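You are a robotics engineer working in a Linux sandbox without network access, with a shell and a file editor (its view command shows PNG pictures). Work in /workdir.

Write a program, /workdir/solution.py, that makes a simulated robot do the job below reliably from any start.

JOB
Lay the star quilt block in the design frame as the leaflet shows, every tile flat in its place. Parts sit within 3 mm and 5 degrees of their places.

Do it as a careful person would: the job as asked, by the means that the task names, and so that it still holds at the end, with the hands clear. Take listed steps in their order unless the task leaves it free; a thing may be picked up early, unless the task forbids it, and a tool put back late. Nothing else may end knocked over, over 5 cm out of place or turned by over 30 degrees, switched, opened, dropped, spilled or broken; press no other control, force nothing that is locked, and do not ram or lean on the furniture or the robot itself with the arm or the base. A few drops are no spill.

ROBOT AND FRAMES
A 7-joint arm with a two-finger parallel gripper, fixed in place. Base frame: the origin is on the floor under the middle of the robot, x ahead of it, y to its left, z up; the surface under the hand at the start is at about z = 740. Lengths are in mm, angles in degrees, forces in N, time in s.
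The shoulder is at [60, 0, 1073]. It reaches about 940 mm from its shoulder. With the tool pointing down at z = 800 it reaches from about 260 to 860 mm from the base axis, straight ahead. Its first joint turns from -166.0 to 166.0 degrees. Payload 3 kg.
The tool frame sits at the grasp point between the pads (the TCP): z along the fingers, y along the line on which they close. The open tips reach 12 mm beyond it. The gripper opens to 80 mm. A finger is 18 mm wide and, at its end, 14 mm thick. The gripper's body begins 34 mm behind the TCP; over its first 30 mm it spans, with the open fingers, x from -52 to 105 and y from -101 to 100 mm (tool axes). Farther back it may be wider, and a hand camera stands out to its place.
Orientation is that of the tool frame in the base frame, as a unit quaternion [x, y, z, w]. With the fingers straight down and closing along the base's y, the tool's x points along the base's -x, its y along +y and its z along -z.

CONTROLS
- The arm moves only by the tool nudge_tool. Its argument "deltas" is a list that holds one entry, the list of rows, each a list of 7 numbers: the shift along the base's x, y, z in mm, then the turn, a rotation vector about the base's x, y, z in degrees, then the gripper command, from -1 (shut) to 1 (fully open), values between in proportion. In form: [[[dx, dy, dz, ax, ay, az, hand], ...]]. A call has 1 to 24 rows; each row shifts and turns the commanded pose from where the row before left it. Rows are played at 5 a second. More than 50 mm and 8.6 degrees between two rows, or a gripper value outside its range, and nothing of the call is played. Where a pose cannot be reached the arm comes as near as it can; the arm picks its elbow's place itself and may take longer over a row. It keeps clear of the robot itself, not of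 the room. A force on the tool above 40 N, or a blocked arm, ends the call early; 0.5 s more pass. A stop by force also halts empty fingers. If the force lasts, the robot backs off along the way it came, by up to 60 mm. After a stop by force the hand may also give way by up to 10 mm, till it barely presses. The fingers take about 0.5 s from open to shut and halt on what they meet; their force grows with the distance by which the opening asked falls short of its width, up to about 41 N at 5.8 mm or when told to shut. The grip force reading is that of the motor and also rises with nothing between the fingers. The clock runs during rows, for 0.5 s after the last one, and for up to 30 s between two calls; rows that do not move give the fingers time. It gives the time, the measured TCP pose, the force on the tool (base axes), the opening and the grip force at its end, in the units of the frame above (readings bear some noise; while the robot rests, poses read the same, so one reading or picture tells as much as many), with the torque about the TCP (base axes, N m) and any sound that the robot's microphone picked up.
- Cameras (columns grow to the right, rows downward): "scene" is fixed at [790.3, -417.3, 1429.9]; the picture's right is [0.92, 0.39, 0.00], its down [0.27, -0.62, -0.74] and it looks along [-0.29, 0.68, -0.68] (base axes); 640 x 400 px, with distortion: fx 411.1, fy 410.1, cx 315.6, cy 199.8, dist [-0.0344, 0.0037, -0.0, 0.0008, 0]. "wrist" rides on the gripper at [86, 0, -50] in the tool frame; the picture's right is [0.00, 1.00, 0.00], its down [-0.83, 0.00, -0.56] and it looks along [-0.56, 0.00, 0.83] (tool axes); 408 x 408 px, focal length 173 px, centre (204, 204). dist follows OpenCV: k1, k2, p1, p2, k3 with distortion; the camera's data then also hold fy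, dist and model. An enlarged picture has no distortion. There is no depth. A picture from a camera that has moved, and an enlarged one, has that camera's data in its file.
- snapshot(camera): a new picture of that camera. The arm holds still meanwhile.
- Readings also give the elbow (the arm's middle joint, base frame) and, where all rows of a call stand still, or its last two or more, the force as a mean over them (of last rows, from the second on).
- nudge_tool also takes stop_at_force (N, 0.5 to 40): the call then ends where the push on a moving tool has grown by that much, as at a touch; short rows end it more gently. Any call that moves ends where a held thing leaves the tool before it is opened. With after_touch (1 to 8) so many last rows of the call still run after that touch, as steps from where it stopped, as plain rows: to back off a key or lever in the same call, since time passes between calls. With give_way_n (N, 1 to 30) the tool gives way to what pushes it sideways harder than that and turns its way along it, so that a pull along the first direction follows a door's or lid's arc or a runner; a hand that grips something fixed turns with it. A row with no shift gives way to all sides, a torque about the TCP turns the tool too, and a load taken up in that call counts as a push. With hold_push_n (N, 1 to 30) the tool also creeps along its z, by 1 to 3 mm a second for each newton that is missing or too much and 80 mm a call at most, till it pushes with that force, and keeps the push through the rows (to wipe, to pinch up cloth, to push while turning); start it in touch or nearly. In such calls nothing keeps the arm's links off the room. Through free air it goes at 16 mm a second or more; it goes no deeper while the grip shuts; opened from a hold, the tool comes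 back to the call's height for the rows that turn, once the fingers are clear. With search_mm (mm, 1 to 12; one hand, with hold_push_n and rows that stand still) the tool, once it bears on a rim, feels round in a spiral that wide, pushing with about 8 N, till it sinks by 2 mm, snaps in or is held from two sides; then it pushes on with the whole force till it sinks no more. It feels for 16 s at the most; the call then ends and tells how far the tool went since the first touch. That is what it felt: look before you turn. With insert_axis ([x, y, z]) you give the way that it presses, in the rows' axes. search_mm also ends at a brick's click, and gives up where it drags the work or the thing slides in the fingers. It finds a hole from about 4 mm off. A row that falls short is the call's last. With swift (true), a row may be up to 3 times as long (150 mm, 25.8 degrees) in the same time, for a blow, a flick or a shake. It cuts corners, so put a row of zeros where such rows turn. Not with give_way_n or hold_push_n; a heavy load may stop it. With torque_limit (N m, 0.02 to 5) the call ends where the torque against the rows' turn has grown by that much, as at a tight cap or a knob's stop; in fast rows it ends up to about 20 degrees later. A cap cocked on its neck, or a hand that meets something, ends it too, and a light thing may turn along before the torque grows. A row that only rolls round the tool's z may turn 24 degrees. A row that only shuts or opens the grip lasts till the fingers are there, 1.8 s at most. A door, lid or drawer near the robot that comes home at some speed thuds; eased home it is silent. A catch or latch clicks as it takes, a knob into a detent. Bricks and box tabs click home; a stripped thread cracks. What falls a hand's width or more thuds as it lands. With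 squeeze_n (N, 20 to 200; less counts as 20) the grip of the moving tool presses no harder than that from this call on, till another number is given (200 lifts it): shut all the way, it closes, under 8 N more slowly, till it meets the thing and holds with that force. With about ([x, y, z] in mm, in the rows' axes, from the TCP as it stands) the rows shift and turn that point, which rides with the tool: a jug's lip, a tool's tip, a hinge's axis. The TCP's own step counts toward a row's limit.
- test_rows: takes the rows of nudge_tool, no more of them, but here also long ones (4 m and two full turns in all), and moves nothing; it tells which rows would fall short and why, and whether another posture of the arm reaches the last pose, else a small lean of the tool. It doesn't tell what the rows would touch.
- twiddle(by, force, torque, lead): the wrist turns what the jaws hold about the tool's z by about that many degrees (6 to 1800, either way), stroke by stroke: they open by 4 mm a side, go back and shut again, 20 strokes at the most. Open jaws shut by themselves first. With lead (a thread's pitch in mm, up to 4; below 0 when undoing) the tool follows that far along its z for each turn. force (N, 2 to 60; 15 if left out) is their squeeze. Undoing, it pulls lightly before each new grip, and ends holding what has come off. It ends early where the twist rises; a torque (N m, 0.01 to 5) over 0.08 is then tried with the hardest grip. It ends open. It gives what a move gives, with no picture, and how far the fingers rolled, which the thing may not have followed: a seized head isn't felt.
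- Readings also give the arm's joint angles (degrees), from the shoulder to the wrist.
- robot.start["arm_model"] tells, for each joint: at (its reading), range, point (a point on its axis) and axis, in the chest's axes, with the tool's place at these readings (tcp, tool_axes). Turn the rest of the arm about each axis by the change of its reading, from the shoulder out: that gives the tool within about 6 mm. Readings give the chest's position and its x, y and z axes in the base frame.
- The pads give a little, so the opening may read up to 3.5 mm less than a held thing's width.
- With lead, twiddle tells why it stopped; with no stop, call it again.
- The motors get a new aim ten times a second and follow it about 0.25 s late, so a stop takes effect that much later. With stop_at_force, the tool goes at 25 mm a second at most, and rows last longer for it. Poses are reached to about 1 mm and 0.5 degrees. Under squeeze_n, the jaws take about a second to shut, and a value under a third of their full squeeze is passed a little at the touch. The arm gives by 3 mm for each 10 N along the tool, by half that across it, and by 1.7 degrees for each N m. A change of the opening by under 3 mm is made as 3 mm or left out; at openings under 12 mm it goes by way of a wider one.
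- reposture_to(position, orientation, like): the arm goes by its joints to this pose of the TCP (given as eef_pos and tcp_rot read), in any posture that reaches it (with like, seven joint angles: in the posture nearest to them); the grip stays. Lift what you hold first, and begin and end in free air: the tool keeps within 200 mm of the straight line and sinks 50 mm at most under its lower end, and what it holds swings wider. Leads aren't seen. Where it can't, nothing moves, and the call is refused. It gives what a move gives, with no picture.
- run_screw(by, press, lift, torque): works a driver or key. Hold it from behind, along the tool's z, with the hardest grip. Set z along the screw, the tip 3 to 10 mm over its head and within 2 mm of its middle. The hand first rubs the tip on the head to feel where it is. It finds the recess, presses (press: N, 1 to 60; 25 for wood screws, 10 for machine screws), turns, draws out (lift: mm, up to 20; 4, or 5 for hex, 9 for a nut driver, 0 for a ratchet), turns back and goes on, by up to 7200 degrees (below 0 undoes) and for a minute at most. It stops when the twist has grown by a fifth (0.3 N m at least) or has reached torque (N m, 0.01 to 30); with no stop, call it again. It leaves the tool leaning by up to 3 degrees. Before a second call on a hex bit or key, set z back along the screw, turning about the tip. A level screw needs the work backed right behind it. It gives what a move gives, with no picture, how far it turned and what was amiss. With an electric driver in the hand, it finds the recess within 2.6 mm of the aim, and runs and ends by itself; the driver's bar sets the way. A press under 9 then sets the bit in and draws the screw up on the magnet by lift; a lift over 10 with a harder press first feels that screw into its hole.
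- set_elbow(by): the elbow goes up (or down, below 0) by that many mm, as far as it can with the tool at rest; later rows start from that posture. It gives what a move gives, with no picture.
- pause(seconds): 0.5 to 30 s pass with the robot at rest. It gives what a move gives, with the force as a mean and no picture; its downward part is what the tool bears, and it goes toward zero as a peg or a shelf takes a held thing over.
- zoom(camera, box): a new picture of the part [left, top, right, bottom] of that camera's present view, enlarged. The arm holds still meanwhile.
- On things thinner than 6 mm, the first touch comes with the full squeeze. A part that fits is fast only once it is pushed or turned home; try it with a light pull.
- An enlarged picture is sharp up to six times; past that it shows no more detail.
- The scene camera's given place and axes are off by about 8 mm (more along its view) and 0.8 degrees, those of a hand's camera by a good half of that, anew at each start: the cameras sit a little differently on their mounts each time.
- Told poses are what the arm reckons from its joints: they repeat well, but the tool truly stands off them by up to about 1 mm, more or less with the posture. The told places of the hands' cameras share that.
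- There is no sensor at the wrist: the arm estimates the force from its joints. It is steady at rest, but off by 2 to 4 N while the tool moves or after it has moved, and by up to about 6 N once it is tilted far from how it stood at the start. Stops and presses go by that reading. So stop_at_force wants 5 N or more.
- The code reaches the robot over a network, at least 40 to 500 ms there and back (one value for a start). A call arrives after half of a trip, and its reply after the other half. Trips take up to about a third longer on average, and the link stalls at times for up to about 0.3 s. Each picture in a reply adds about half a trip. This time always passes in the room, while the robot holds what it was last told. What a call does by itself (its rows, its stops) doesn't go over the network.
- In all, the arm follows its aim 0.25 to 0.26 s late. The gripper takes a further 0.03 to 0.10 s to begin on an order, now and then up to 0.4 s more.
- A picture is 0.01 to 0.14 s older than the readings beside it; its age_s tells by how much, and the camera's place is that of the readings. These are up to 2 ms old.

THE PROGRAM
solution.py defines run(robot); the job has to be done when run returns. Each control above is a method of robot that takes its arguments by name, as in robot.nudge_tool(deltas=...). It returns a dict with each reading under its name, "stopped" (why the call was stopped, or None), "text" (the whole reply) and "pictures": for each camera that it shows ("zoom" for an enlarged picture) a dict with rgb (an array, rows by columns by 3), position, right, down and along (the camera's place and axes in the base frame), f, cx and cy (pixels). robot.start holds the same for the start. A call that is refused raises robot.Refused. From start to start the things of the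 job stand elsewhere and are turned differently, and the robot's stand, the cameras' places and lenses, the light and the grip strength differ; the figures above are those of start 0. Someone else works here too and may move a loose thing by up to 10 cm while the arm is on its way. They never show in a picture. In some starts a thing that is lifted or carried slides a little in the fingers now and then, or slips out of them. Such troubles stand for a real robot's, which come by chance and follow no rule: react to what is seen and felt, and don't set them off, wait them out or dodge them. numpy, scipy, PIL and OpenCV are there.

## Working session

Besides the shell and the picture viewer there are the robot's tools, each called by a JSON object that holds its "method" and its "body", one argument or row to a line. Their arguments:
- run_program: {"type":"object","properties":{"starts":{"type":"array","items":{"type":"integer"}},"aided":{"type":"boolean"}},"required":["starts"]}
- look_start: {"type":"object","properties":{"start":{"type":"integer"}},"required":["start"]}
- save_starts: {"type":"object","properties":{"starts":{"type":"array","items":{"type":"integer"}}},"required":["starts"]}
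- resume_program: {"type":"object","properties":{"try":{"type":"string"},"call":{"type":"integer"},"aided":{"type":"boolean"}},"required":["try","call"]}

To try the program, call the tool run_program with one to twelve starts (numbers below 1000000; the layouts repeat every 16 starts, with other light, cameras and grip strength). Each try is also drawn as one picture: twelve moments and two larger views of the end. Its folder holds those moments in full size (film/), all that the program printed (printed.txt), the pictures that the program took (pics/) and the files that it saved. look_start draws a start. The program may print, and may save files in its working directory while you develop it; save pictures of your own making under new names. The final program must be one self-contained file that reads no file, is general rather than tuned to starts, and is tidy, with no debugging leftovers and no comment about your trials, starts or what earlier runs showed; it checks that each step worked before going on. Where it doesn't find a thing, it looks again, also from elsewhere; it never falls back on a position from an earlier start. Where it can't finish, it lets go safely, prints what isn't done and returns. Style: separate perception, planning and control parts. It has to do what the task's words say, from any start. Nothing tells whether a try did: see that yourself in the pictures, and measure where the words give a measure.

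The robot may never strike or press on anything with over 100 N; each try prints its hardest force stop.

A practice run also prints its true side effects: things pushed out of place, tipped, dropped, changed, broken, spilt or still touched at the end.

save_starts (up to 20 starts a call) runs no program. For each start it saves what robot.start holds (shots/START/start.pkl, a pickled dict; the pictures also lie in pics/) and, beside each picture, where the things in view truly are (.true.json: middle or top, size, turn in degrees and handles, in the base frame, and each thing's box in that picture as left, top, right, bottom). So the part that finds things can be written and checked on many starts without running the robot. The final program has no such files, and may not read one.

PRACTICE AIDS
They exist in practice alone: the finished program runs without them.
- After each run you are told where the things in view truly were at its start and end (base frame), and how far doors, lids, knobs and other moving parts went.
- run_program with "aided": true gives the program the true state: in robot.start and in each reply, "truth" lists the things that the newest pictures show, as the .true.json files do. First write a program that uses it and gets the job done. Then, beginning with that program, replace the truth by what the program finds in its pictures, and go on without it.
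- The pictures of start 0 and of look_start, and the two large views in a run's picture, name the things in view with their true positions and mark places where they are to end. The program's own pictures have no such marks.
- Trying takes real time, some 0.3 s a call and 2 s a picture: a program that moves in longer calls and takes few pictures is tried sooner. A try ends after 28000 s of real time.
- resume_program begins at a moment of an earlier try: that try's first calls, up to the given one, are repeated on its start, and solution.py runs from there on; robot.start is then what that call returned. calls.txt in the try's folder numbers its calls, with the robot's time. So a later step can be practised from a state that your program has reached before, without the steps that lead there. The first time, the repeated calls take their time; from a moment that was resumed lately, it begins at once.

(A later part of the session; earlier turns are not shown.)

View /tmp/a311.png

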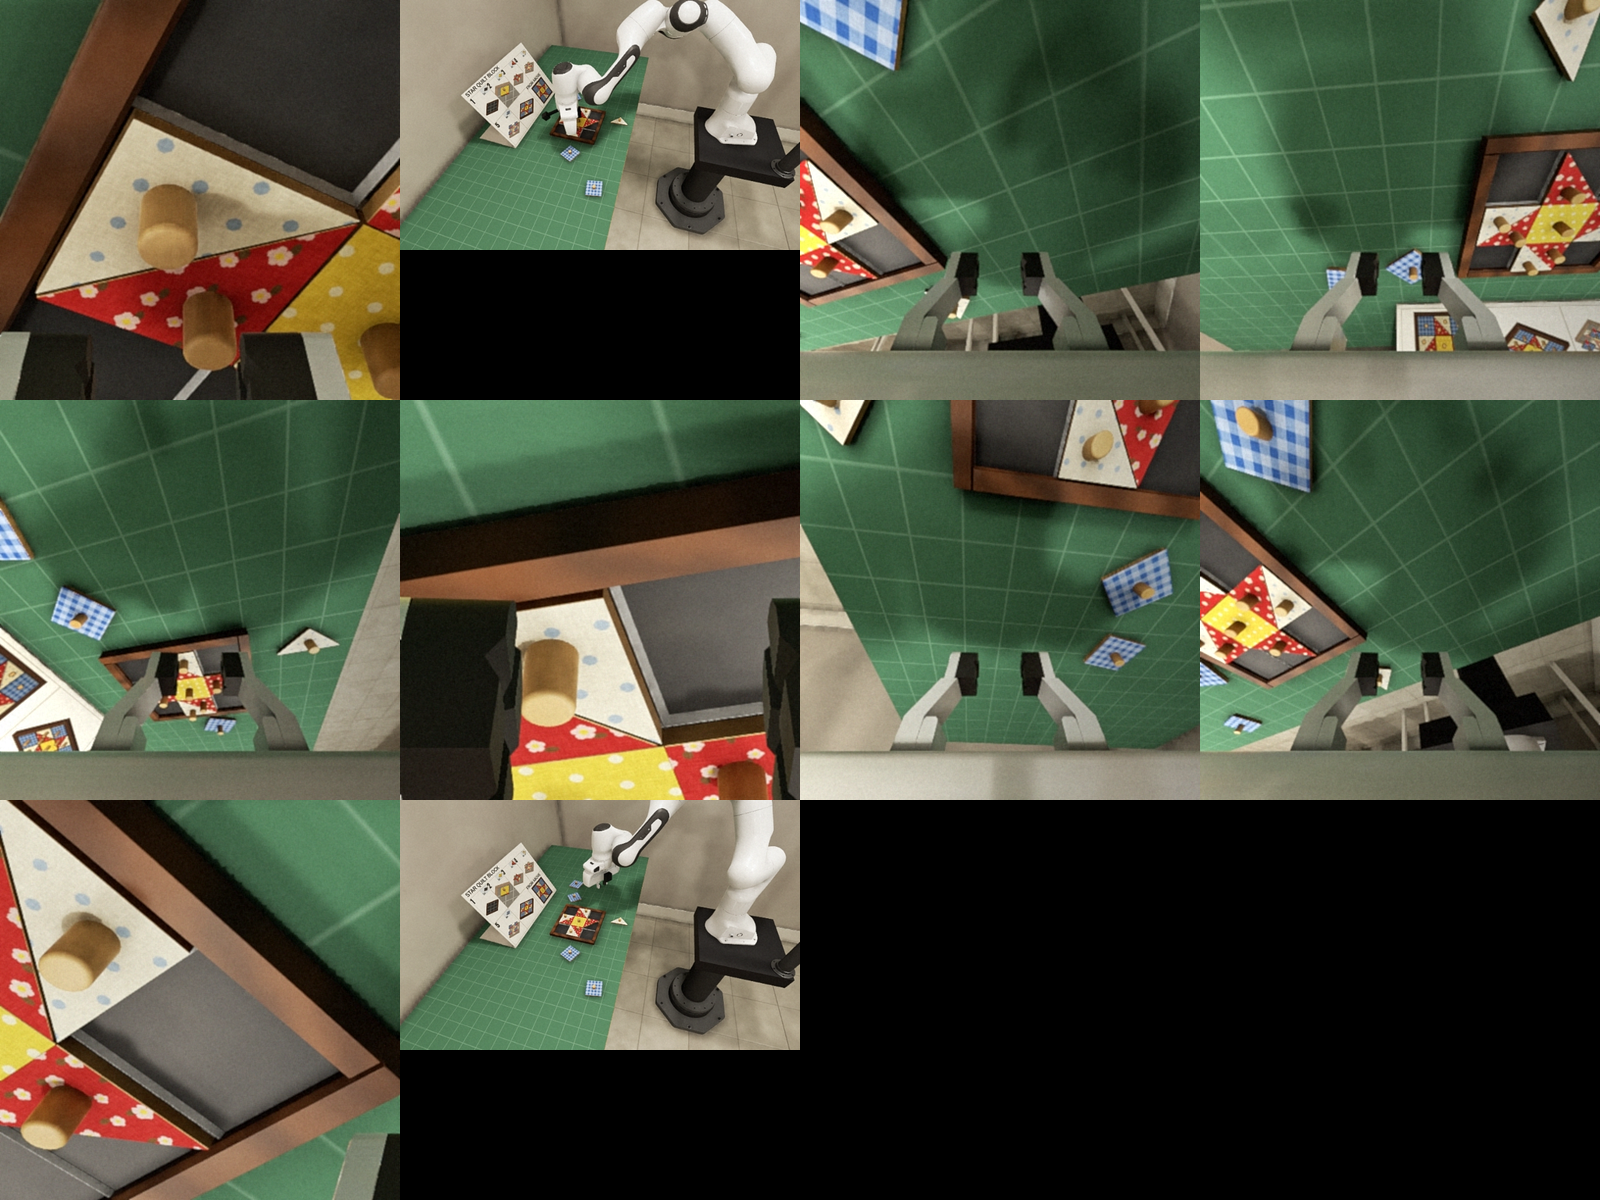

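View /tmp/a309.png

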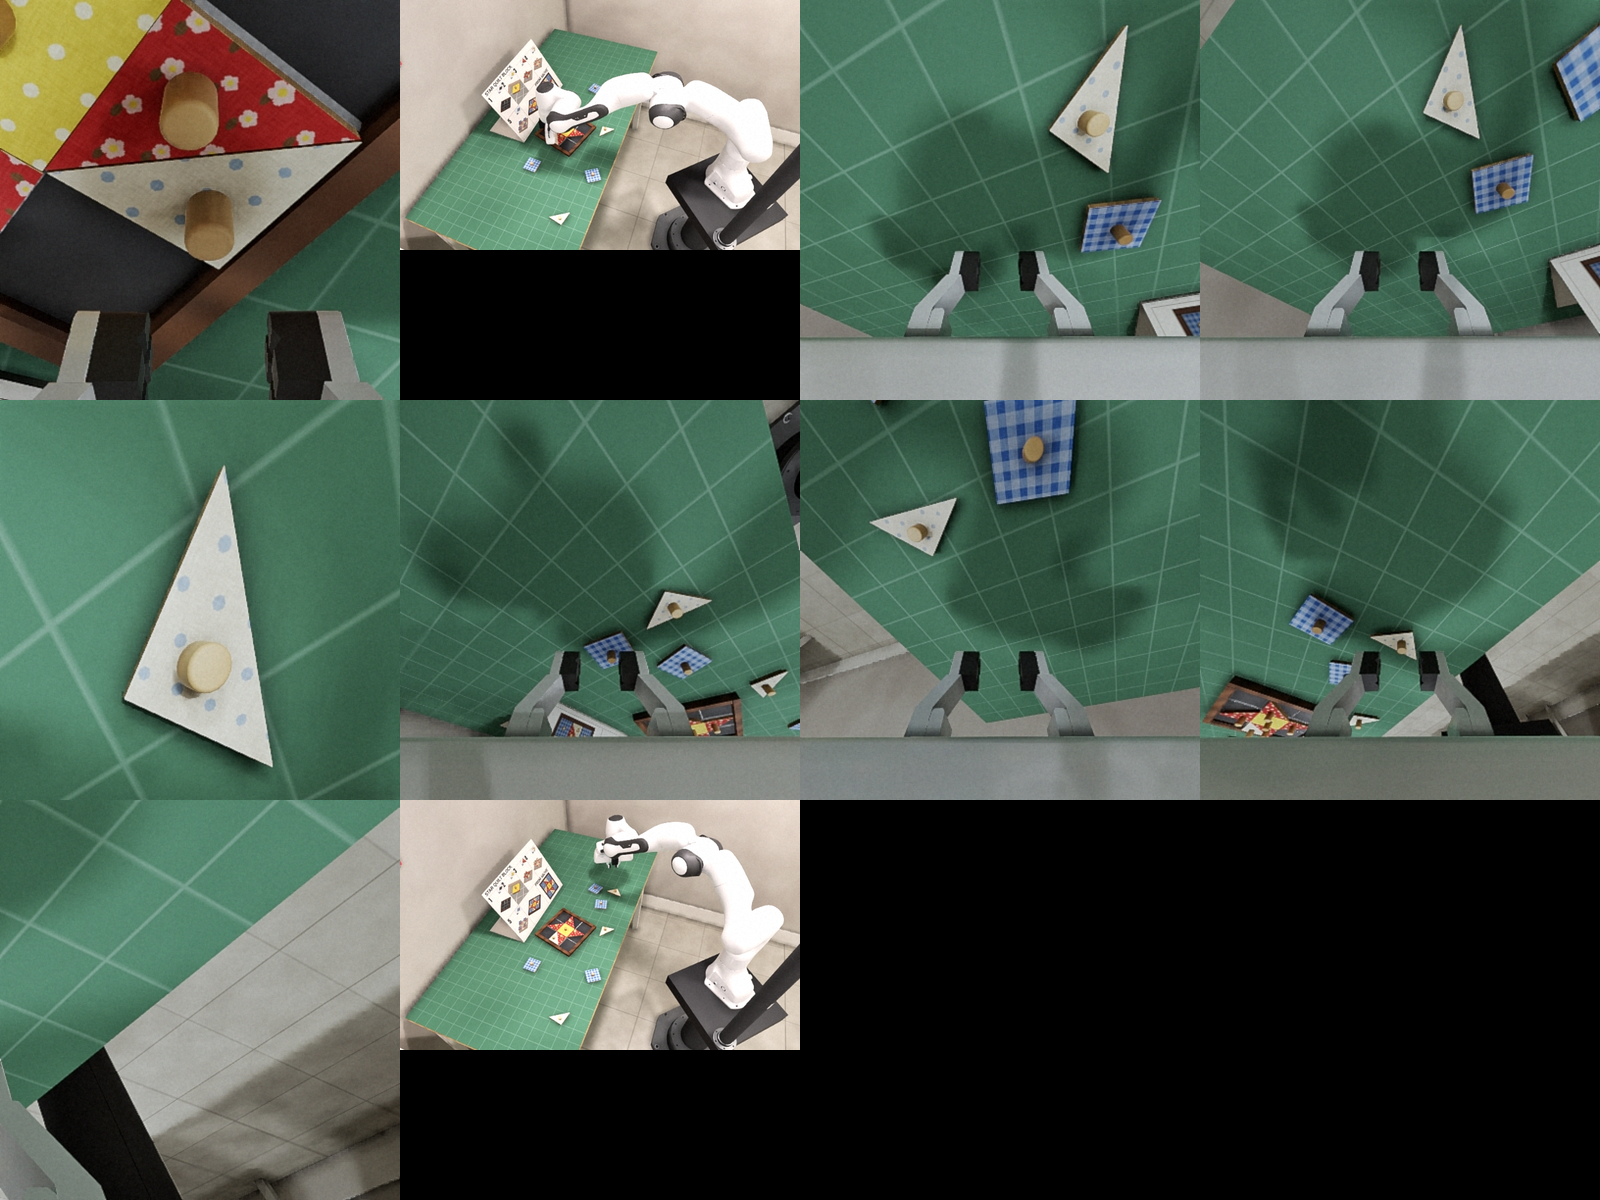

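View /tmp/a303.png

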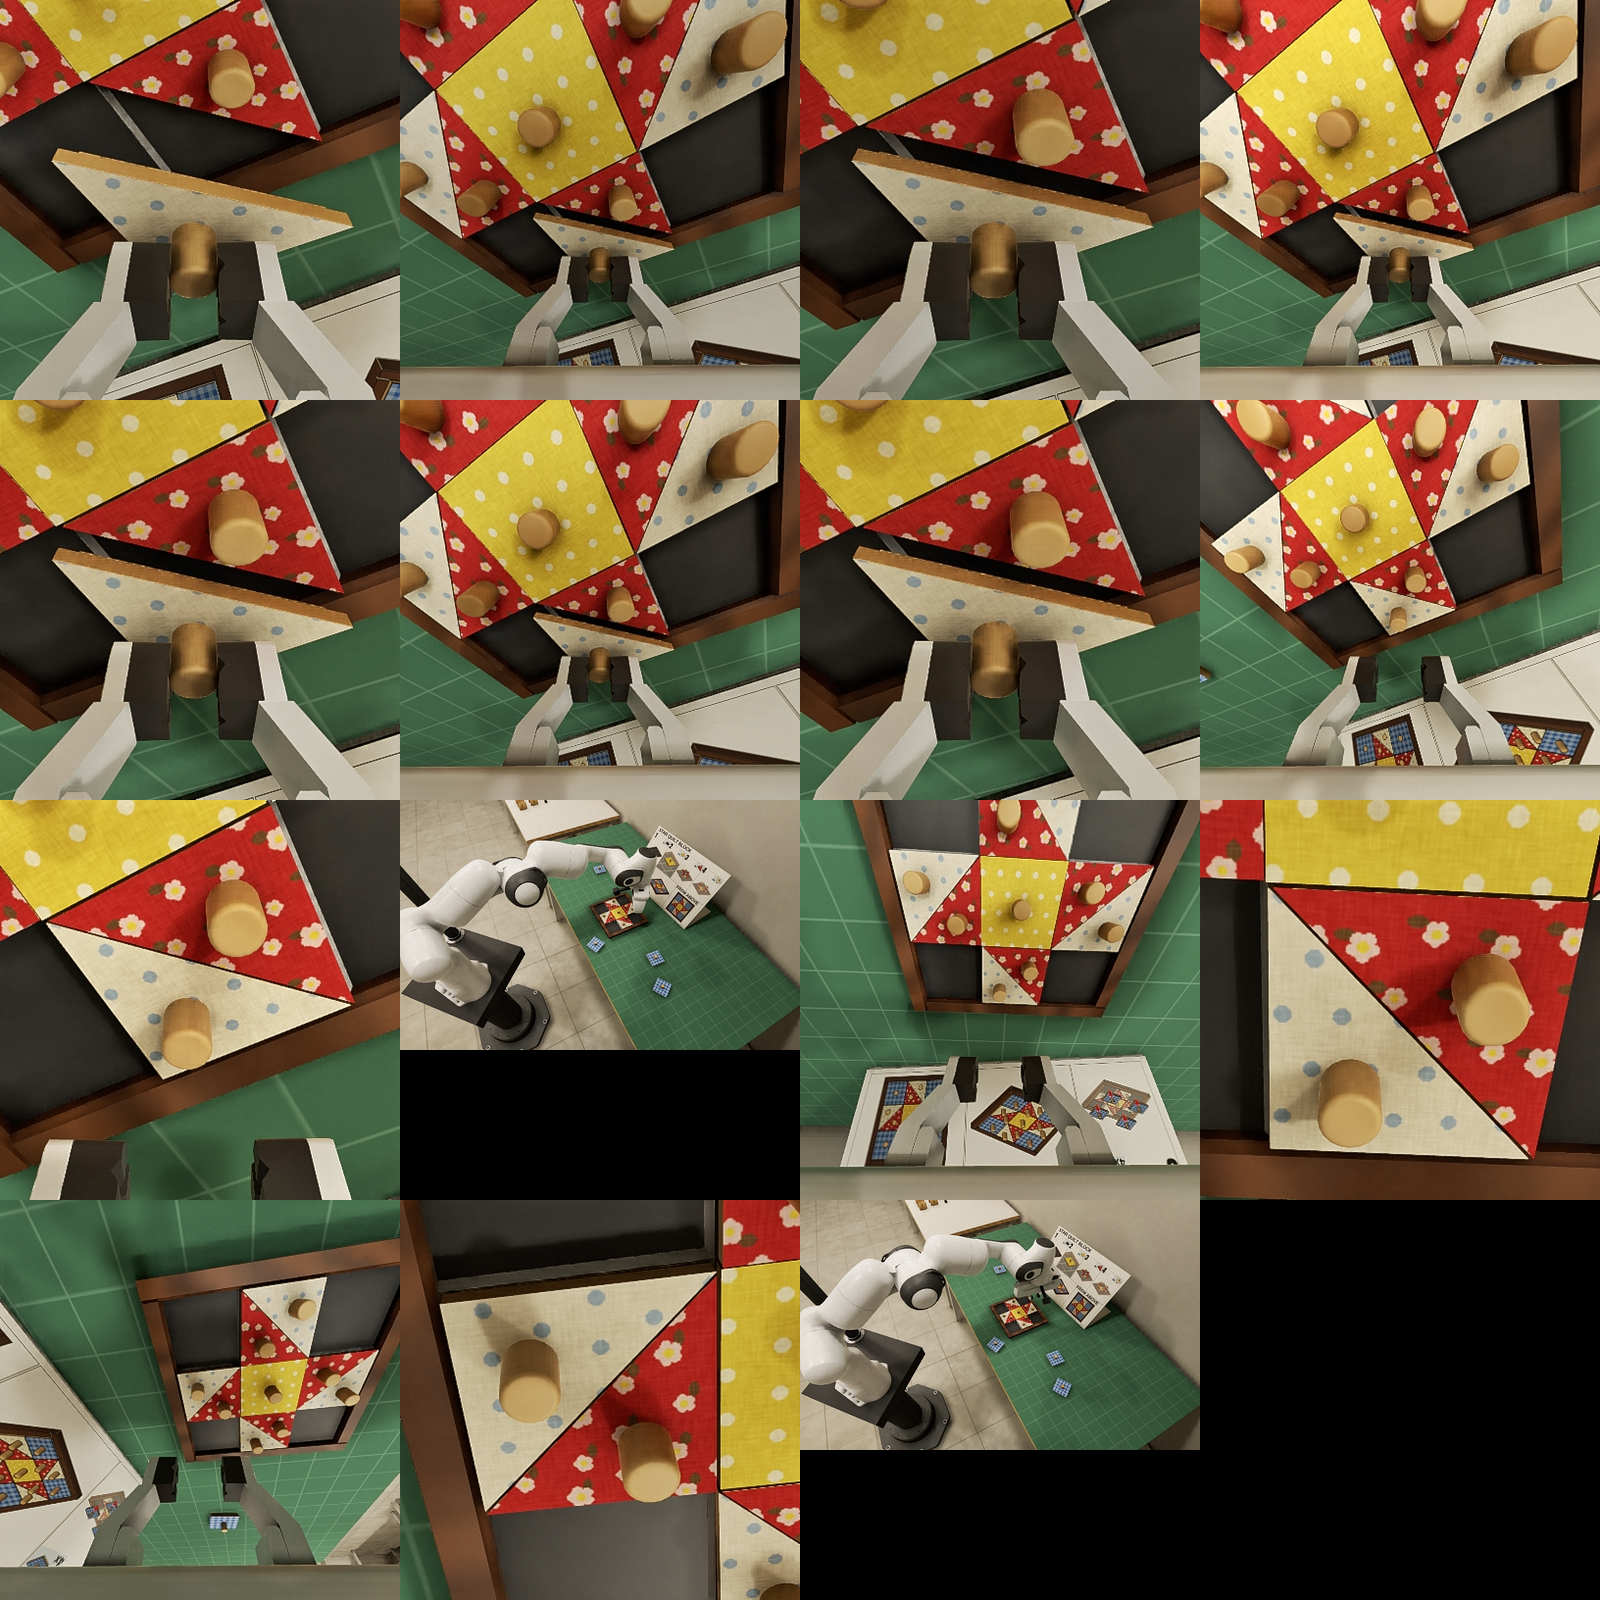

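{"method": "run_program", "body": {
  "starts": [312,313,314,315,316,317,318,319,320,321,322,323]
}}

```text
start 312: the program ran to its end; ended at 409 s after 325 calls; force stops 0; side effects: none; picture: runs/018_start312/film.png
truly, at the start (base frame, mm): design frame middle [458.0, 552.0, 748.0], turned -44.0 degrees; yellow square tile middle [549.0, 392.0, 751.0], turned -58.0 degrees; red triangle tile middle [239.0, 504.0, 751.0], turned 37.0 degrees; red triangle tile middle [658.0, 494.0, 751.0], turned -83.0 degrees; red triangle tile middle [206.0, 751.0, 751.0], turned -165.0 degrees; red triangle tile middle [617.0, 255.0, 751.0], turned -111.0 degrees; cream triangle tile middle [328.0, 429.0, 751.0], turned 95.0 degrees; cream triangle tile middle [386.0, 726.0, 751.0], turned -170.0 degrees; cream triangle tile middle [327.0, 832.0, 751.0], turned 50.0 degrees; cream triangle tile middle [61.0, 773.0, 751.0], turned 55.0 degrees; blue square tile middle [268.0, 644.0, 751.0], turned -135.0 degrees; blue square tile middle [484.0, 237.0, 751.0], turned 43.0 degrees; blue square tile middle [137.0, 625.0, 751.0], turned -78.0 degrees; blue square tile middle [781.0, 244.0, 751.0], turned 81.0 degrees
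truly, at the end (base frame, mm): design frame middle [458.0, 552.0, 748.0], turned -44.0 degrees; yellow square tile middle [459.0, 552.0, 760.0], turned -44.0 degrees; red triangle tile middle [415.0, 593.0, 761.0], turned 46.0 degrees; red triangle tile middle [499.0, 595.0, 760.0], turned -44.0 degrees; red triangle tile middle [502.0, 511.0, 761.0], turned -134.0 degrees; red triangle tile middle [418.0, 509.0, 761.0], turned 136.0 degrees; cream triangle tile middle [500.0, 595.0, 761.0], turned 136.0 degrees; cream triangle tile middle [415.0, 594.0, 761.0], turned -134.0 degrees; cream triangle tile middle [502.0, 509.0, 761.0], turned 46.0 degrees; cream triangle tile middle [417.0, 507.0, 761.0], turned -44.0 degrees; blue square tile middle [461.0, 467.0, 761.0], turned -134.0 degrees; blue square tile middle [543.0, 554.0, 761.0], turned 46.0 degrees; blue square tile middle [457.0, 637.0, 761.0], turned -43.0 degrees; blue square tile middle [373.0, 551.0, 761.0], turned 46.0 degrees
A yellow tile needs another go: the tile slipped out of the fingers.
A blue tile needs another go: the tile slipped out of the fingers.
The star quilt block is laid.

start 313: the program ran to its end; ended at 390 s after 313 calls; force stops 0; side effects: none; picture: runs/018_start313/film.png
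truly, at the start (base frame, mm): design frame middle [527.0, 456.0, 748.0], turned -45.0 degrees; yellow square tile middle [650.0, 273.0, 751.0], turned 105.0 degrees; red triangle tile middle [264.0, 481.0, 751.0], turned -149.0 degrees; red triangle tile middle [556.0, 193.0, 751.0], turned 147.0 degrees; red triangle tile middle [329.0, 657.0, 751.0], turned -166.0 degrees; red triangle tile middle [710.0, 87.0, 751.0], turned 106.0 degrees; cream triangle tile middle [498.0, 258.0, 751.0], turned 153.0 degrees; cream triangle tile middle [437.0, 700.0, 751.0], turned 70.0 degrees; cream triangle tile middle [396.0, 369.0, 751.0], turned -48.0 degrees; cream triangle tile middle [129.0, 679.0, 751.0], turned 151.0 degrees; blue square tile middle [228.0, 596.0, 751.0], turned 27.0 degrees; blue square tile middle [808.0, 251.0, 751.0], turned -99.0 degrees; blue square tile middle [189.0, 772.0, 751.0], turned 57.0 degrees; blue square tile middle [714.0, 368.0, 751.0], turned -4.0 degrees
truly, at the end (base frame, mm): design frame middle [527.0, 456.0, 748.0], turned -45.0 degrees; yellow square tile middle [527.0, 456.0, 761.0], turned 135.0 degrees; red triangle tile middle [568.0, 499.0, 760.0], turned -45.0 degrees; red triangle tile middle [484.0, 497.0, 761.0], turned 45.0 degrees; red triangle tile middle [569.0, 413.0, 761.0], turned -135.0 degrees; red triangle tile middle [484.0, 415.0, 761.0], turned 135.0 degrees; cream triangle tile middle [484.0, 498.0, 761.0], turned -135.0 degrees; cream triangle tile middle [569.0, 413.0, 761.0], turned 45.0 degrees; cream triangle tile middle [484.0, 414.0, 760.0], turned -45.0 degrees; cream triangle tile middle [569.0, 499.0, 761.0], turned 135.0 degrees; blue square tile middle [526.0, 371.0, 761.0],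 turned 45.0 degrees; blue square tile middle [526.0, 541.0, 761.0], turned -135.0 degrees; blue square tile middle [612.0, 457.0, 761.0], turned 45.0 degrees; blue square tile middle [441.0, 456.0, 761.0], turned -45.0 degrees
The star quilt block is laid.

start 314: the program ran to its end; ended at 367 s after 301 calls; force stops 0; side effects: none; picture: runs/018_start314/film.png
truly, at the start (base frame, mm): design frame middle [593.0, 422.0, 748.0], turned -63.0 degrees; yellow square tile middle [877.0, 304.0, 751.0], turned -129.0 degrees; red triangle tile middle [413.0, 526.0, 751.0], turned 166.0 degrees; red triangle tile middle [715.0, 247.0, 751.0], turned 13.0 degrees; red triangle tile middle [299.0, 484.0, 751.0], turned 49.0 degrees; red triangle tile middle [817.0, 20.0, 751.0], turned -104.0 degrees; cream triangle tile middle [676.0, 127.0, 751.0], turned 80.0 degrees; cream triangle tile middle [313.0, 599.0, 751.0], turned 111.0 degrees; cream triangle tile middle [428.0, 720.0, 751.0], turned -61.0 degrees; cream triangle tile middle [140.0, 665.0, 751.0], turned -91.0 degrees; blue square tile middle [427.0, 301.0, 751.0], turned -166.0 degrees; blue square tile middle [787.0, 181.0, 751.0], turned -34.0 degrees; blue square tile middle [337.0, 783.0, 751.0], turned -10.0 degrees; blue square tile middle [545.0, 212.0, 751.0], turned -125.0 degrees
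truly, at the end (base frame, mm): design frame middle [593.0, 422.0, 748.0], turned -63.0 degrees; yellow square tile middle [592.0, 422.0, 760.0], turned -153.0 degrees; red triangle tile middle [539.0, 394.0, 760.0], turned 117.0 degrees; red triangle tile middle [565.0, 474.0, 760.0], turned 27.0 degrees; red triangle tile middle [645.0, 449.0, 761.0], turned -63.0 degrees; red triangle tile middle [619.0, 368.0, 760.0], turned -153.0 degrees; cream triangle tile middle [646.0, 448.0, 761.0], turned 117.0 degrees; cream triangle tile middle [620.0, 368.0, 761.0], turned 27.0 degrees; cream triangle tile middle [539.0, 395.0, 760.0], turned -63.0 degrees; cream triangle tile middle [565.0, 474.0, 761.0], turned -153.0 degrees; blue square tile middle [673.0, 395.0, 761.0], turned -153.0 degrees; blue square tile middle [566.0, 341.0, 761.0], turned -63.0 degrees; blue square tile middle [619.0, 503.0, 761.0], turned -63.0 degrees; blue square tile middle [511.0, 448.0, 761.0], turned -153.0 degrees
The star quilt block is laid.

start 315: the program ran to its end; ended at 333 s after 298 calls; force stops 0; side effects: none; picture: runs/018_start315/film.png
truly, at the start (base frame, mm): design frame middle [456.0, 389.0, 748.0], turned -46.0 degrees; yellow square tile middle [597.0, 160.0, 751.0], turned 48.0 degrees; red triangle tile middle [256.0, 332.0, 751.0], turned 18.0 degrees; red triangle tile middle [653.0, 307.0, 751.0], turned -15.0 degrees; red triangle tile middle [116.0, 598.0, 751.0], turned 77.0 degrees; red triangle tile middle [644.0, 0.0, 751.0], turned 88.0 degrees; cream triangle tile middle [494.0, 129.0, 751.0], turned -99.0 degrees; cream triangle tile middle [409.0, 622.0, 751.0], turned -127.0 degrees; cream triangle tile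 middle [5.0, 582.0, 751.0], turned -129.0 degrees; cream triangle tile middle [197.0, 461.0, 751.0], turned 105.0 degrees; blue square tile middle [285.0, 530.0, 751.0], turned 16.0 degrees; blue square tile middle [717.0, 186.0, 751.0], turned -50.0 degrees; blue square tile middle [318.0, 692.0, 751.0], turned -173.0 degrees; blue square tile middle [779.0, 115.0, 751.0], turned -93.0 degrees; leaflet middle [707.0, 512.0, 873.0], turned -48.0 degrees
truly, at the end (base frame, mm): design frame middle [456.0, 389.0, 748.0], turned -46.0 degrees; yellow square tile middle [457.0, 389.0, 761.0], turned 44.0 degrees; red triangle tile middle [499.0, 430.0, 761.0], turned -46.0 degrees; red triangle tile middle [498.0, 346.0, 760.0], turned -137.0 degrees; red triangle tile middle [414.0, 347.0, 761.0], turned 134.0 degrees; red triangle tile middle [415.0, 432.0, 761.0], turned 44.0 degrees; cream triangle tile middle [500.0, 431.0, 761.0], turned 134.0 degrees; cream triangle tile middle [415.0, 433.0, 761.0], turned -136.0 degrees; cream triangle tile middle [414.0, 347.0, 761.0], turned -46.0 degrees; cream triangle tile middle [498.0, 345.0, 761.0], turned 44.0 degrees; blue square tile middle [455.0, 303.0, 761.0], turned 44.0 degrees; blue square tile middle [541.0, 386.0, 761.0], turned -46.0 degrees; blue square tile middle [372.0, 390.0, 761.0], turned -136.0 degrees; blue square tile middle [458.0, 474.0, 761.0], turned -136.0 degrees; leaflet middle [707.0, 512.0, 873.0], turned -48.0 degrees
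The star quilt block is laid.

start 316: the program ran to its end; ended at 350 s after 315 calls; force stops 0; side effects: none; picture: runs/018_start316/film.png
truly, at the start (base frame, mm): design frame middle [604.0, 275.0, 748.0], turned -48.0 degrees; yellow square tile middle [515.0, 133.0, 751.0], turned -128.0 degrees; red triangle tile middle [397.0, 363.0, 751.0], turned 71.0 degrees; red triangle tile middle [684.0, 129.0, 751.0], turned 141.0 degrees; red triangle tile middle [220.0, 492.0, 751.0], turned -17.0 degrees; red triangle tile middle [860.0, -36.0, 751.0], turned 77.0 degrees; cream triangle tile middle [812.0, 194.0, 751.0], turned -132.0 degrees; cream triangle tile middle [523.0, 520.0, 751.0], turned -124.0 degrees; cream triangle tile middle [426.0, 487.0, 751.0], turned -171.0 degrees; cream triangle tile middle [490.0, 626.0, 751.0], turned -79.0 degrees; blue square tile middle [212.0, 625.0, 751.0], turned 73.0 degrees; blue square tile middle [754.0, 73.0, 751.0], turned -157.0 degrees; blue square tile middle [315.0, 415.0, 751.0], turned 62.0 degrees; blue square tile middle [896.0, 84.0, 751.0], turned 179.0 degrees
truly, at the end (base frame, mm): design frame middle [604.0, 275.0, 748.0], turned -48.0 degrees; yellow square tile middle [605.0, 275.0, 761.0], turned -138.0 degrees; red triangle tile middle [649.0, 315.0, 761.0], turned -48.0 degrees; red triangle tile middle [560.0, 235.0, 761.0], turned 132.0 degrees; red triangle tile middle [644.0, 230.0, 760.0], turned -138.0 degrees; red triangle tile middle [564.0, 319.0, 761.0], turned 42.0 degrees; cream triangle tile middle [564.0, 321.0, 761.0], turned -138.0 degrees; cream triangle tile middle [645.0, 230.0, 761.0], turned 42.0 degrees; cream triangle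 tile middle [650.0, 315.0, 761.0], turned 132.0 degrees; cream triangle tile middle [559.0, 234.0, 761.0], turned -48.0 degrees; blue square tile middle [600.0, 189.0, 761.0], turned 42.0 degrees; blue square tile middle [519.0, 279.0, 761.0], turned -138.0 degrees; blue square tile middle [689.0, 270.0, 761.0], turned 42.0 degrees; blue square tile middle [610.0, 360.0, 761.0], turned -138.0 degrees
A cream tile needs another go: the tile slipped out of the fingers.
A cream tile needs another go: the fingers did not shut on a knob.
The star quilt block is laid.

start 317: the program ran to its end; ended at 334 s after 307 calls; force stops 0; side effects: none; picture: runs/018_start317/film.png
truly, at the start (base frame, mm): design frame middle [398.0, 432.0, 748.0], turned -39.0 degrees; yellow square tile middle [569.0, 283.0, 751.0], turned 32.0 degrees; red triangle tile middle [225.0, 271.0, 751.0], turned -135.0 degrees; red triangle tile middle [711.0, 184.0, 751.0], turned 93.0 degrees; red triangle tile middle [201.0, 711.0, 751.0], turned 13.0 degrees; red triangle tile middle [529.0, 28.0, 751.0], turned -55.0 degrees; cream triangle tile middle [530.0, 158.0, 751.0], turned 59.0 degrees; cream triangle tile middle [279.0, 559.0, 751.0], turned 114.0 degrees; cream triangle tile middle [74.0, 500.0, 751.0], turned -42.0 degrees; cream triangle tile middle [28.0, 732.0, 751.0], turned 43.0 degrees; blue square tile middle [330.0, 193.0, 751.0], turned -113.0 degrees; blue square tile middle [472.0, 235.0, 751.0], turned 162.0 degrees; blue square tile middle [158.0, 613.0, 751.0], turned 171.0 degrees; blue square tile middle [661.0, -49.0, 751.0], turned 121.0 degrees
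truly, at the end (base frame, mm): design frame middle [398.0, 432.0, 748.0], turned -39.0 degrees; yellow square tile middle [398.0, 432.0, 760.0], turned 50.0 degrees; red triangle tile middle [443.0, 393.0, 760.0], turned -129.0 degrees; red triangle tile middle [352.0, 469.0, 760.0], turned 51.0 degrees; red triangle tile middle [360.0, 385.0, 760.0], turned 140.0 degrees; red triangle tile middle [435.0, 478.0, 760.0], turned -39.0 degrees; cream triangle tile middle [359.0, 385.0, 761.0], turned -39.0 degrees; cream triangle tile middle [351.0, 469.0, 761.0], turned -130.0 degrees; cream triangle tile middle [436.0, 478.0, 761.0], turned 140.0 degrees; cream triangle tile middle [445.0, 393.0, 761.0], turned 51.0 degrees; blue square tile middle [483.0, 440.0, 761.0], turned -129.0 degrees; blue square tile middle [390.0, 516.0, 761.0], turned 140.0 degrees; blue square tile middle [313.0, 424.0, 761.0], turned 141.0 degrees; blue square tile middle [405.0, 347.0, 761.0], turned 141.0 degrees; leaflet middle [546.0, 633.0, 873.0], turned -47.0 degrees
The star quilt block is laid.

start 318: the program ran to its end; ended at 345 s after 294 calls; force stops 0; side effects: none; picture: runs/018_start318/film.png
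truly, at the start (base frame, mm): design frame middle [593.0, 527.0, 748.0], turned -48.0 degrees; yellow square tile middle [566.0, 328.0, 751.0], turned -136.0 degrees; red triangle tile middle [326.0, 558.0, 751.0], turned 86.0 degrees; red triangle tile middle [704.0, 188.0, 751.0], turned 125.0 degrees; red triangle tile middle [232.0, 785.0, 751.0], turned -56.0 degrees; red triangle tile middle [813.0, 103.0, 751.0], turned -128.0 degrees; cream triangle tile middle [452.0, 425.0, 751.0], turned 111.0 degrees; cream triangle tile middle [448.0, 801.0, 751.0], turned -20.0 degrees; cream triangle tile middle [368.0, 722.0, 751.0], turned 149.0 degrees; cream triangle tile middle [150.0, 743.0, 751.0], turned -46.0 degrees; blue square tile middle [471.0, 652.0, 751.0], turned 137.0 degrees; blue square tile middle [753.0, 283.0, 751.0], turned -168.0 degrees; blue square tile middle [267.0, 641.0, 751.0], turned -34.0 degrees; blue square tile middle [700.0, 391.0, 751.0], turned -119.0 degrees
truly, at the end (base frame, mm): design frame middle [593.0, 527.0, 748.0], turned -48.0 degrees; yellow square tile middle [594.0, 527.0, 760.0], turned -138.0 degrees; red triangle tile middle [553.0, 571.0, 760.0], turned 42.0 degrees; red triangle tile middle [549.0, 487.0, 761.0], turned 132.0 degrees; red triangle tile middle [638.0, 567.0, 761.0], turned -48.0 degrees; red triangle tile middle [634.0, 482.0, 760.0], turned -138.0 degrees; cream triangle tile middle [639.0, 568.0, 761.0], turned 132.0 degrees; cream triangle tile middle [548.0, 488.0, 760.0], turned -48.0 degrees; cream triangle tile middle [634.0, 482.0, 760.0], turned 42.0 degrees; cream triangle tile middle [553.0, 572.0, 761.0], turned -138.0 degrees; blue square tile middle [509.0, 532.0, 761.0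], turned 132.0 degrees; blue square tile middle [679.0, 522.0, 761.0], turned -139.0 degrees; blue square tile middle [599.0, 613.0, 761.0], turned -48.0 degrees; blue square tile middle [589.0, 442.0, 761.0], turned -138.0 degrees
The star quilt block is laid.

start 319: the program ran to its end; ended at 379 s after 313 calls; force stops 0; side effects: none; picture: runs/018_start319/film.png
truly, at the start (base frame, mm): design frame middle [522.0, 527.0, 748.0], turned -46.0 degrees; yellow square tile middle [692.0, 446.0, 751.0], turned -32.0 degrees; red triangle tile middle [326.0, 594.0, 751.0], turned -148.0 degrees; red triangle tile middle [584.0, 213.0, 751.0], turned -78.0 degrees; red triangle tile middle [168.0, 803.0, 751.0], turned -114.0 degrees; red triangle tile middle [719.0, 125.0, 751.0], turned 47.0 degrees; cream triangle tile middle [634.0, 331.0, 751.0], turned -58.0 degrees; cream triangle tile middle [455.0, 723.0, 751.0], turned 80.0 degrees; cream triangle tile middle [287.0, 729.0, 751.0], turned -109.0 degrees; cream triangle tile middle [189.0, 650.0, 751.0], turned -79.0 degrees; blue square tile middle [472.0, 330.0, 751.0], turned 71.0 degrees; blue square tile middle [736.0, 347.0, 751.0], turned 41.0 degrees; blue square tile middle [337.0, 807.0, 751.0], turned 127.0 degrees; blue square tile middle [785.0, 227.0, 751.0], turned 78.0 degrees
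truly, at the end (base frame, mm): design frame middle [522.0, 527.0, 748.0], turned -46.0 degrees; yellow square tile middle [522.0, 526.0, 760.0], turned -46.0 degrees; red triangle tile middle [565.0, 484.0, 760.0], turned -136.0 degrees; red triangle tile middle [565.0, 569.0, 761.0], turned -45.0 degrees; red triangle tile middle [480.0, 485.0, 761.0], turned 134.0 degrees; red triangle tile middle [480.0, 569.0, 760.0], turned 45.0 degrees; cream triangle tile middle [565.0, 570.0, 761.0], turned 134.0 degrees; cream triangle tile middle [564.0, 484.0, 760.0], turned 44.0 degrees; cream triangle tile middle [481.0, 570.0, 761.0], turned -136.0 degrees; cream triangle tile middle [479.0, 485.0, 761.0], turned -46.0 degrees; blue square tile middle [523.0, 611.0, 761.0], turned 45.0 degrees; blue square tile middle [438.0, 527.0, 761.0], turned 45.0 degrees; blue square tile middle [522.0, 442.0, 761.0], turned 44.0 degrees; blue square tile middle [607.0, 526.0, 761.0], turned 44.0 degrees
A blue tile needs another go: the tile slipped out of the fingers.
The star quilt block is laid.

start 320: the program ran to its end; ended at 324 s after 294 calls; force stops 0; side effects: none; picture: runs/018_start320/film.png
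truly, at the start (base frame, mm): design frame middle [483.0, 344.0, 748.0], turned -35.0 degrees; yellow square tile middle [585.0, 99.0, 751.0], turned -154.0 degrees; red triangle tile middle [344.0, 205.0, 751.0], turned 100.0 degrees; red triangle tile middle [672.0, -40.0, 751.0], turned 84.0 degrees; red triangle tile middle [218.0, 518.0, 751.0], turned 45.0 degrees; red triangle tile middle [552.0, -70.0, 751.0], turned 179.0 degrees; cream triangle tile middle [790.0, 200.0, 751.0], turned 167.0 degrees; cream triangle tile middle [412.0, 571.0, 751.0], turned -59.0 degrees; cream triangle tile middle [231.0, 361.0, 751.0], turned -58.0 degrees; cream triangle tile middle [291.0, 560.0, 751.0], turned -145.0 degrees; blue square tile middle [347.0, 450.0, 751.0], turned 143.0 degrees; blue square tile middle [677.0, 286.0, 751.0], turned -80.0 degrees; blue square tile middle [97.0, 572.0, 751.0], turned 111.0 degrees; blue square tile middle [446.0, 104.0, 751.0], turned 23.0 degrees
truly, at the end (base frame, mm): design frame middle [483.0, 344.0, 748.0], turned -35.0 degrees; yellow square tile middle [483.0, 344.0, 760.0], turned -125.0 degrees; red triangle tile middle [531.0, 309.0, 760.0], turned -125.0 degrees; red triangle tile middle [434.0, 377.0, 760.0], turned 55.0 degrees; red triangle tile middle [516.0, 393.0, 761.0], turned -35.0 degrees; red triangle tile middle [449.0, 295.0, 761.0], turned 145.0 degrees; cream triangle tile middle [519.0, 393.0, 761.0], turned 145.0 degrees; cream triangle tile middle [449.0, 294.0, 761.0], turned -35.0 degrees; cream triangle tile middle [531.0, 309.0, 760.0], turned 55.0 degrees; cream triangle tile middle [435.0, 378.0, 761.0], turned -125.0 degrees; blue square tile middle [498.0, 259.0, 761.0],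 turned 145.0 degrees; blue square tile middle [400.0, 329.0, 761.0], turned -35.0 degrees; blue square tile middle [468.0, 427.0, 761.0], turned 145.0 degrees; blue square tile middle [567.0, 358.0, 761.0], turned -35.0 degrees; leaflet middle [707.0, 520.0, 873.0], turned -51.0 degrees
The star quilt block is laid.

start 321: the program ran to its end; ended at 373 s after 346 calls; force stops 0; side effects: none; picture: runs/018_start321/film.png
truly, at the start (base frame, mm): design frame middle [546.0, 484.0, 748.0], turned -56.0 degrees; yellow square tile middle [604.0, 270.0, 751.0], turned -9.0 degrees; red triangle tile middle [383.0, 386.0, 751.0], turned 31.0 degrees; red triangle tile middle [677.0, 349.0, 751.0], turned 3.0 degrees; red triangle tile middle [454.0, 733.0, 751.0], turned -59.0 degrees; red triangle tile middle [685.0, 203.0, 751.0], turned 164.0 degrees; cream triangle tile middle [523.0, 210.0, 751.0], turned 160.0 degrees; cream triangle tile middle [231.0, 555.0, 751.0], turned 87.0 degrees; cream triangle tile middle [358.0, 646.0, 751.0], turned 9.0 degrees; cream triangle tile middle [244.0, 685.0, 751.0], turned 133.0 degrees; blue square tile middle [313.0, 763.0, 751.0], turned 24.0 degrees; blue square tile middle [836.0, 292.0, 751.0], turned 116.0 degrees; blue square tile middle [291.0, 482.0, 751.0], turned 56.0 degrees; blue square tile middle [789.0, 115.0, 751.0], turned -35.0 degrees
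truly, at the end (base frame, mm): design frame middle [546.0, 484.0, 748.0], turned -56.0 degrees; yellow square tile middle [546.0, 484.0, 760.0], turned -56.0 degrees; red triangle tile middle [595.0, 518.0, 761.0], turned -55.0 degrees; red triangle tile middle [512.0, 532.0, 761.0], turned 34.0 degrees; red triangle tile middle [581.0, 434.0, 761.0], turned -145.0 degrees; red triangle tile middle [497.0, 450.0, 760.0], turned 125.0 degrees; cream triangle tile middle [596.0, 518.0, 761.0], turned 124.0 degrees; cream triangle tile middle [496.0, 450.0, 760.0], turned -56.0 degrees; cream triangle tile middle [581.0, 434.0, 761.0], turned 34.0 degrees; cream triangle tile middle [513.0, 533.0, 761.0], turned -145.0 degrees; blue square tile middle [531.0, 401.0, 761.0], turned 34.0 degrees; blue square tile middle [463.0, 499.0, 761.0], turned 124.0 degrees; blue square tile middle [630.0, 468.0, 761.0], turned 35.0 degrees; blue square tile middle [562.0, 567.0, 761.0], turned -56.0 degrees
A yellow tile needs another go: the tile slipped out of the fingers.
A red tile needs another go: the hand can't bring it to its place as it is held.
A blue tile needs another go: the tile slipped out of the fingers.
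The star quilt block is laid.

start 322: the program ran to its end; ended at 321 s after 296 calls; force stops 0; side effects: none; picture: runs/018_start322/film.png
truly, at the start (base frame, mm): design frame middle [452.0, 426.0, 748.0], turned -53.0 degrees; yellow square tile middle [510.0, 237.0, 751.0], turned 143.0 degrees; red triangle tile middle [185.0, 623.0, 751.0], turned 122.0 degrees; red triangle tile middle [755.0, 335.0, 751.0], turned 69.0 degrees; red triangle tile middle [156.0, 734.0, 751.0], turned -104.0 degrees; red triangle tile middle [532.0, 133.0, 751.0], turned 161.0 degrees; cream triangle tile middle [673.0, 381.0, 751.0], turned -147.0 degrees; cream triangle tile middle [319.0, 755.0, 751.0], turned 169.0 degrees; cream triangle tile middle [258.0, 496.0, 751.0], turned -41.0 degrees; cream triangle tile middle [61.0, 636.0, 751.0], turned 0.0 degrees; blue square tile middle [410.0, 628.0, 751.0], turned -44.0 degrees; blue square tile middle [622.0, 223.0, 751.0], turned -147.0 degrees; blue square tile middle [294.0, 345.0, 751.0], turned -127.0 degrees; blue square tile middle [762.0, 83.0, 751.0], turned -109.0 degrees
truly, at the end (base frame, mm): design frame middle [452.0, 426.0, 748.0], turned -53.0 degrees; yellow square tile middle [452.0, 427.0, 760.0], turned 127.0 degrees; red triangle tile middle [488.0, 378.0, 760.0], turned -143.0 degrees; red triangle tile middle [416.0, 474.0, 760.0], turned 37.0 degrees; red triangle tile middle [500.0, 462.0, 761.0], turned -53.0 degrees; red triangle tile middle [404.0, 391.0, 760.0], turned 127.0 degrees; cream triangle tile middle [417.0, 474.0, 761.0], turned -143.0 degrees; cream triangle tile middle [500.0, 463.0, 760.0], turned 127.0 degrees; cream triangle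 tile middle [403.0, 391.0, 760.0], turned -54.0 degrees; cream triangle tile middle [487.0, 378.0, 761.0], turned 37.0 degrees; blue square tile middle [464.0, 511.0, 761.0], turned -54.0 degrees; blue square tile middle [440.0, 343.0, 761.0], turned -143.0 degrees; blue square tile middle [536.0, 414.0, 761.0], turned -143.0 degrees; blue square tile middle [369.0, 439.0, 761.0], turned -143.0 degrees
The star quilt block is laid.

start 323: the program ran to its end; ended at 340 s after 295 calls; force stops 0; side effects: none; picture: runs/018_start323/film.png
truly, at the start (base frame, mm): design frame middle [453.0, 437.0, 748.0], turned -121.0 degrees; yellow square tile middle [348.0, 292.0, 751.0], turned 51.0 degrees; red triangle tile middle [141.0, 455.0, 751.0], turned -36.0 degrees; red triangle tile middle [505.0, 218.0, 751.0], turned 178.0 degrees; red triangle tile middle [46.0, 771.0, 751.0], turned -153.0 degrees; red triangle tile middle [548.0, 62.0, 751.0], turned -160.0 degrees; cream triangle tile middle [717.0, 367.0, 751.0], turned 89.0 degrees; cream triangle tile middle [291.0, 723.0, 751.0], turned 135.0 degrees; cream triangle tile middle [142.0, 674.0, 751.0], turned 22.0 degrees; cream triangle tile middle [-2.0, 667.0, 751.0], turned 92.0 degrees; blue square tile middle [355.0, 624.0, 751.0], turned 130.0 degrees; blue square tile middle [272.0, 340.0, 751.0], turned 126.0 degrees; blue square tile middle [243.0, 501.0, 751.0], turned 174.0 degrees; blue square tile middle [664.0, 102.0, 751.0], turned -160.0 degrees
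truly, at the end (base frame, mm): design frame middle [453.0, 437.0, 748.0], turned -121.0 degrees; yellow square tile middle [453.0, 436.0, 761.0], turned 58.0 degrees; red triangle tile middle [483.0, 488.0, 760.0], turned -32.0 degrees; red triangle tile middle [421.0, 385.0, 760.0], turned 148.0 degrees; red triangle tile middle [401.0, 468.0, 760.0], turned 58.0 degrees; red triangle tile middle [503.0, 405.0, 760.0], turned -122.0 degrees; cream triangle tile middle [504.0, 405.0, 761.0], turned 58.0 degrees; cream triangle tile middle [484.0, 487.0, 761.0], turned 148.0 degrees; cream triangle tile middle [401.0, 468.0, 760.0], turned -122.0 degrees; cream triangle tile middle [420.0, 385.0, 760.0], turned -32.0 degrees; blue square tile middle [370.0, 417.0, 761.0], turned 149.0 degrees; blue square tile middle [535.0, 456.0, 761.0], turned 148.0 degrees; blue square tile middle [432.0, 519.0, 761.0], turned 148.0 degrees; blue square tile middle [472.0, 354.0, 761.0], turned -121.0 degrees
The star quilt block is laid.
```

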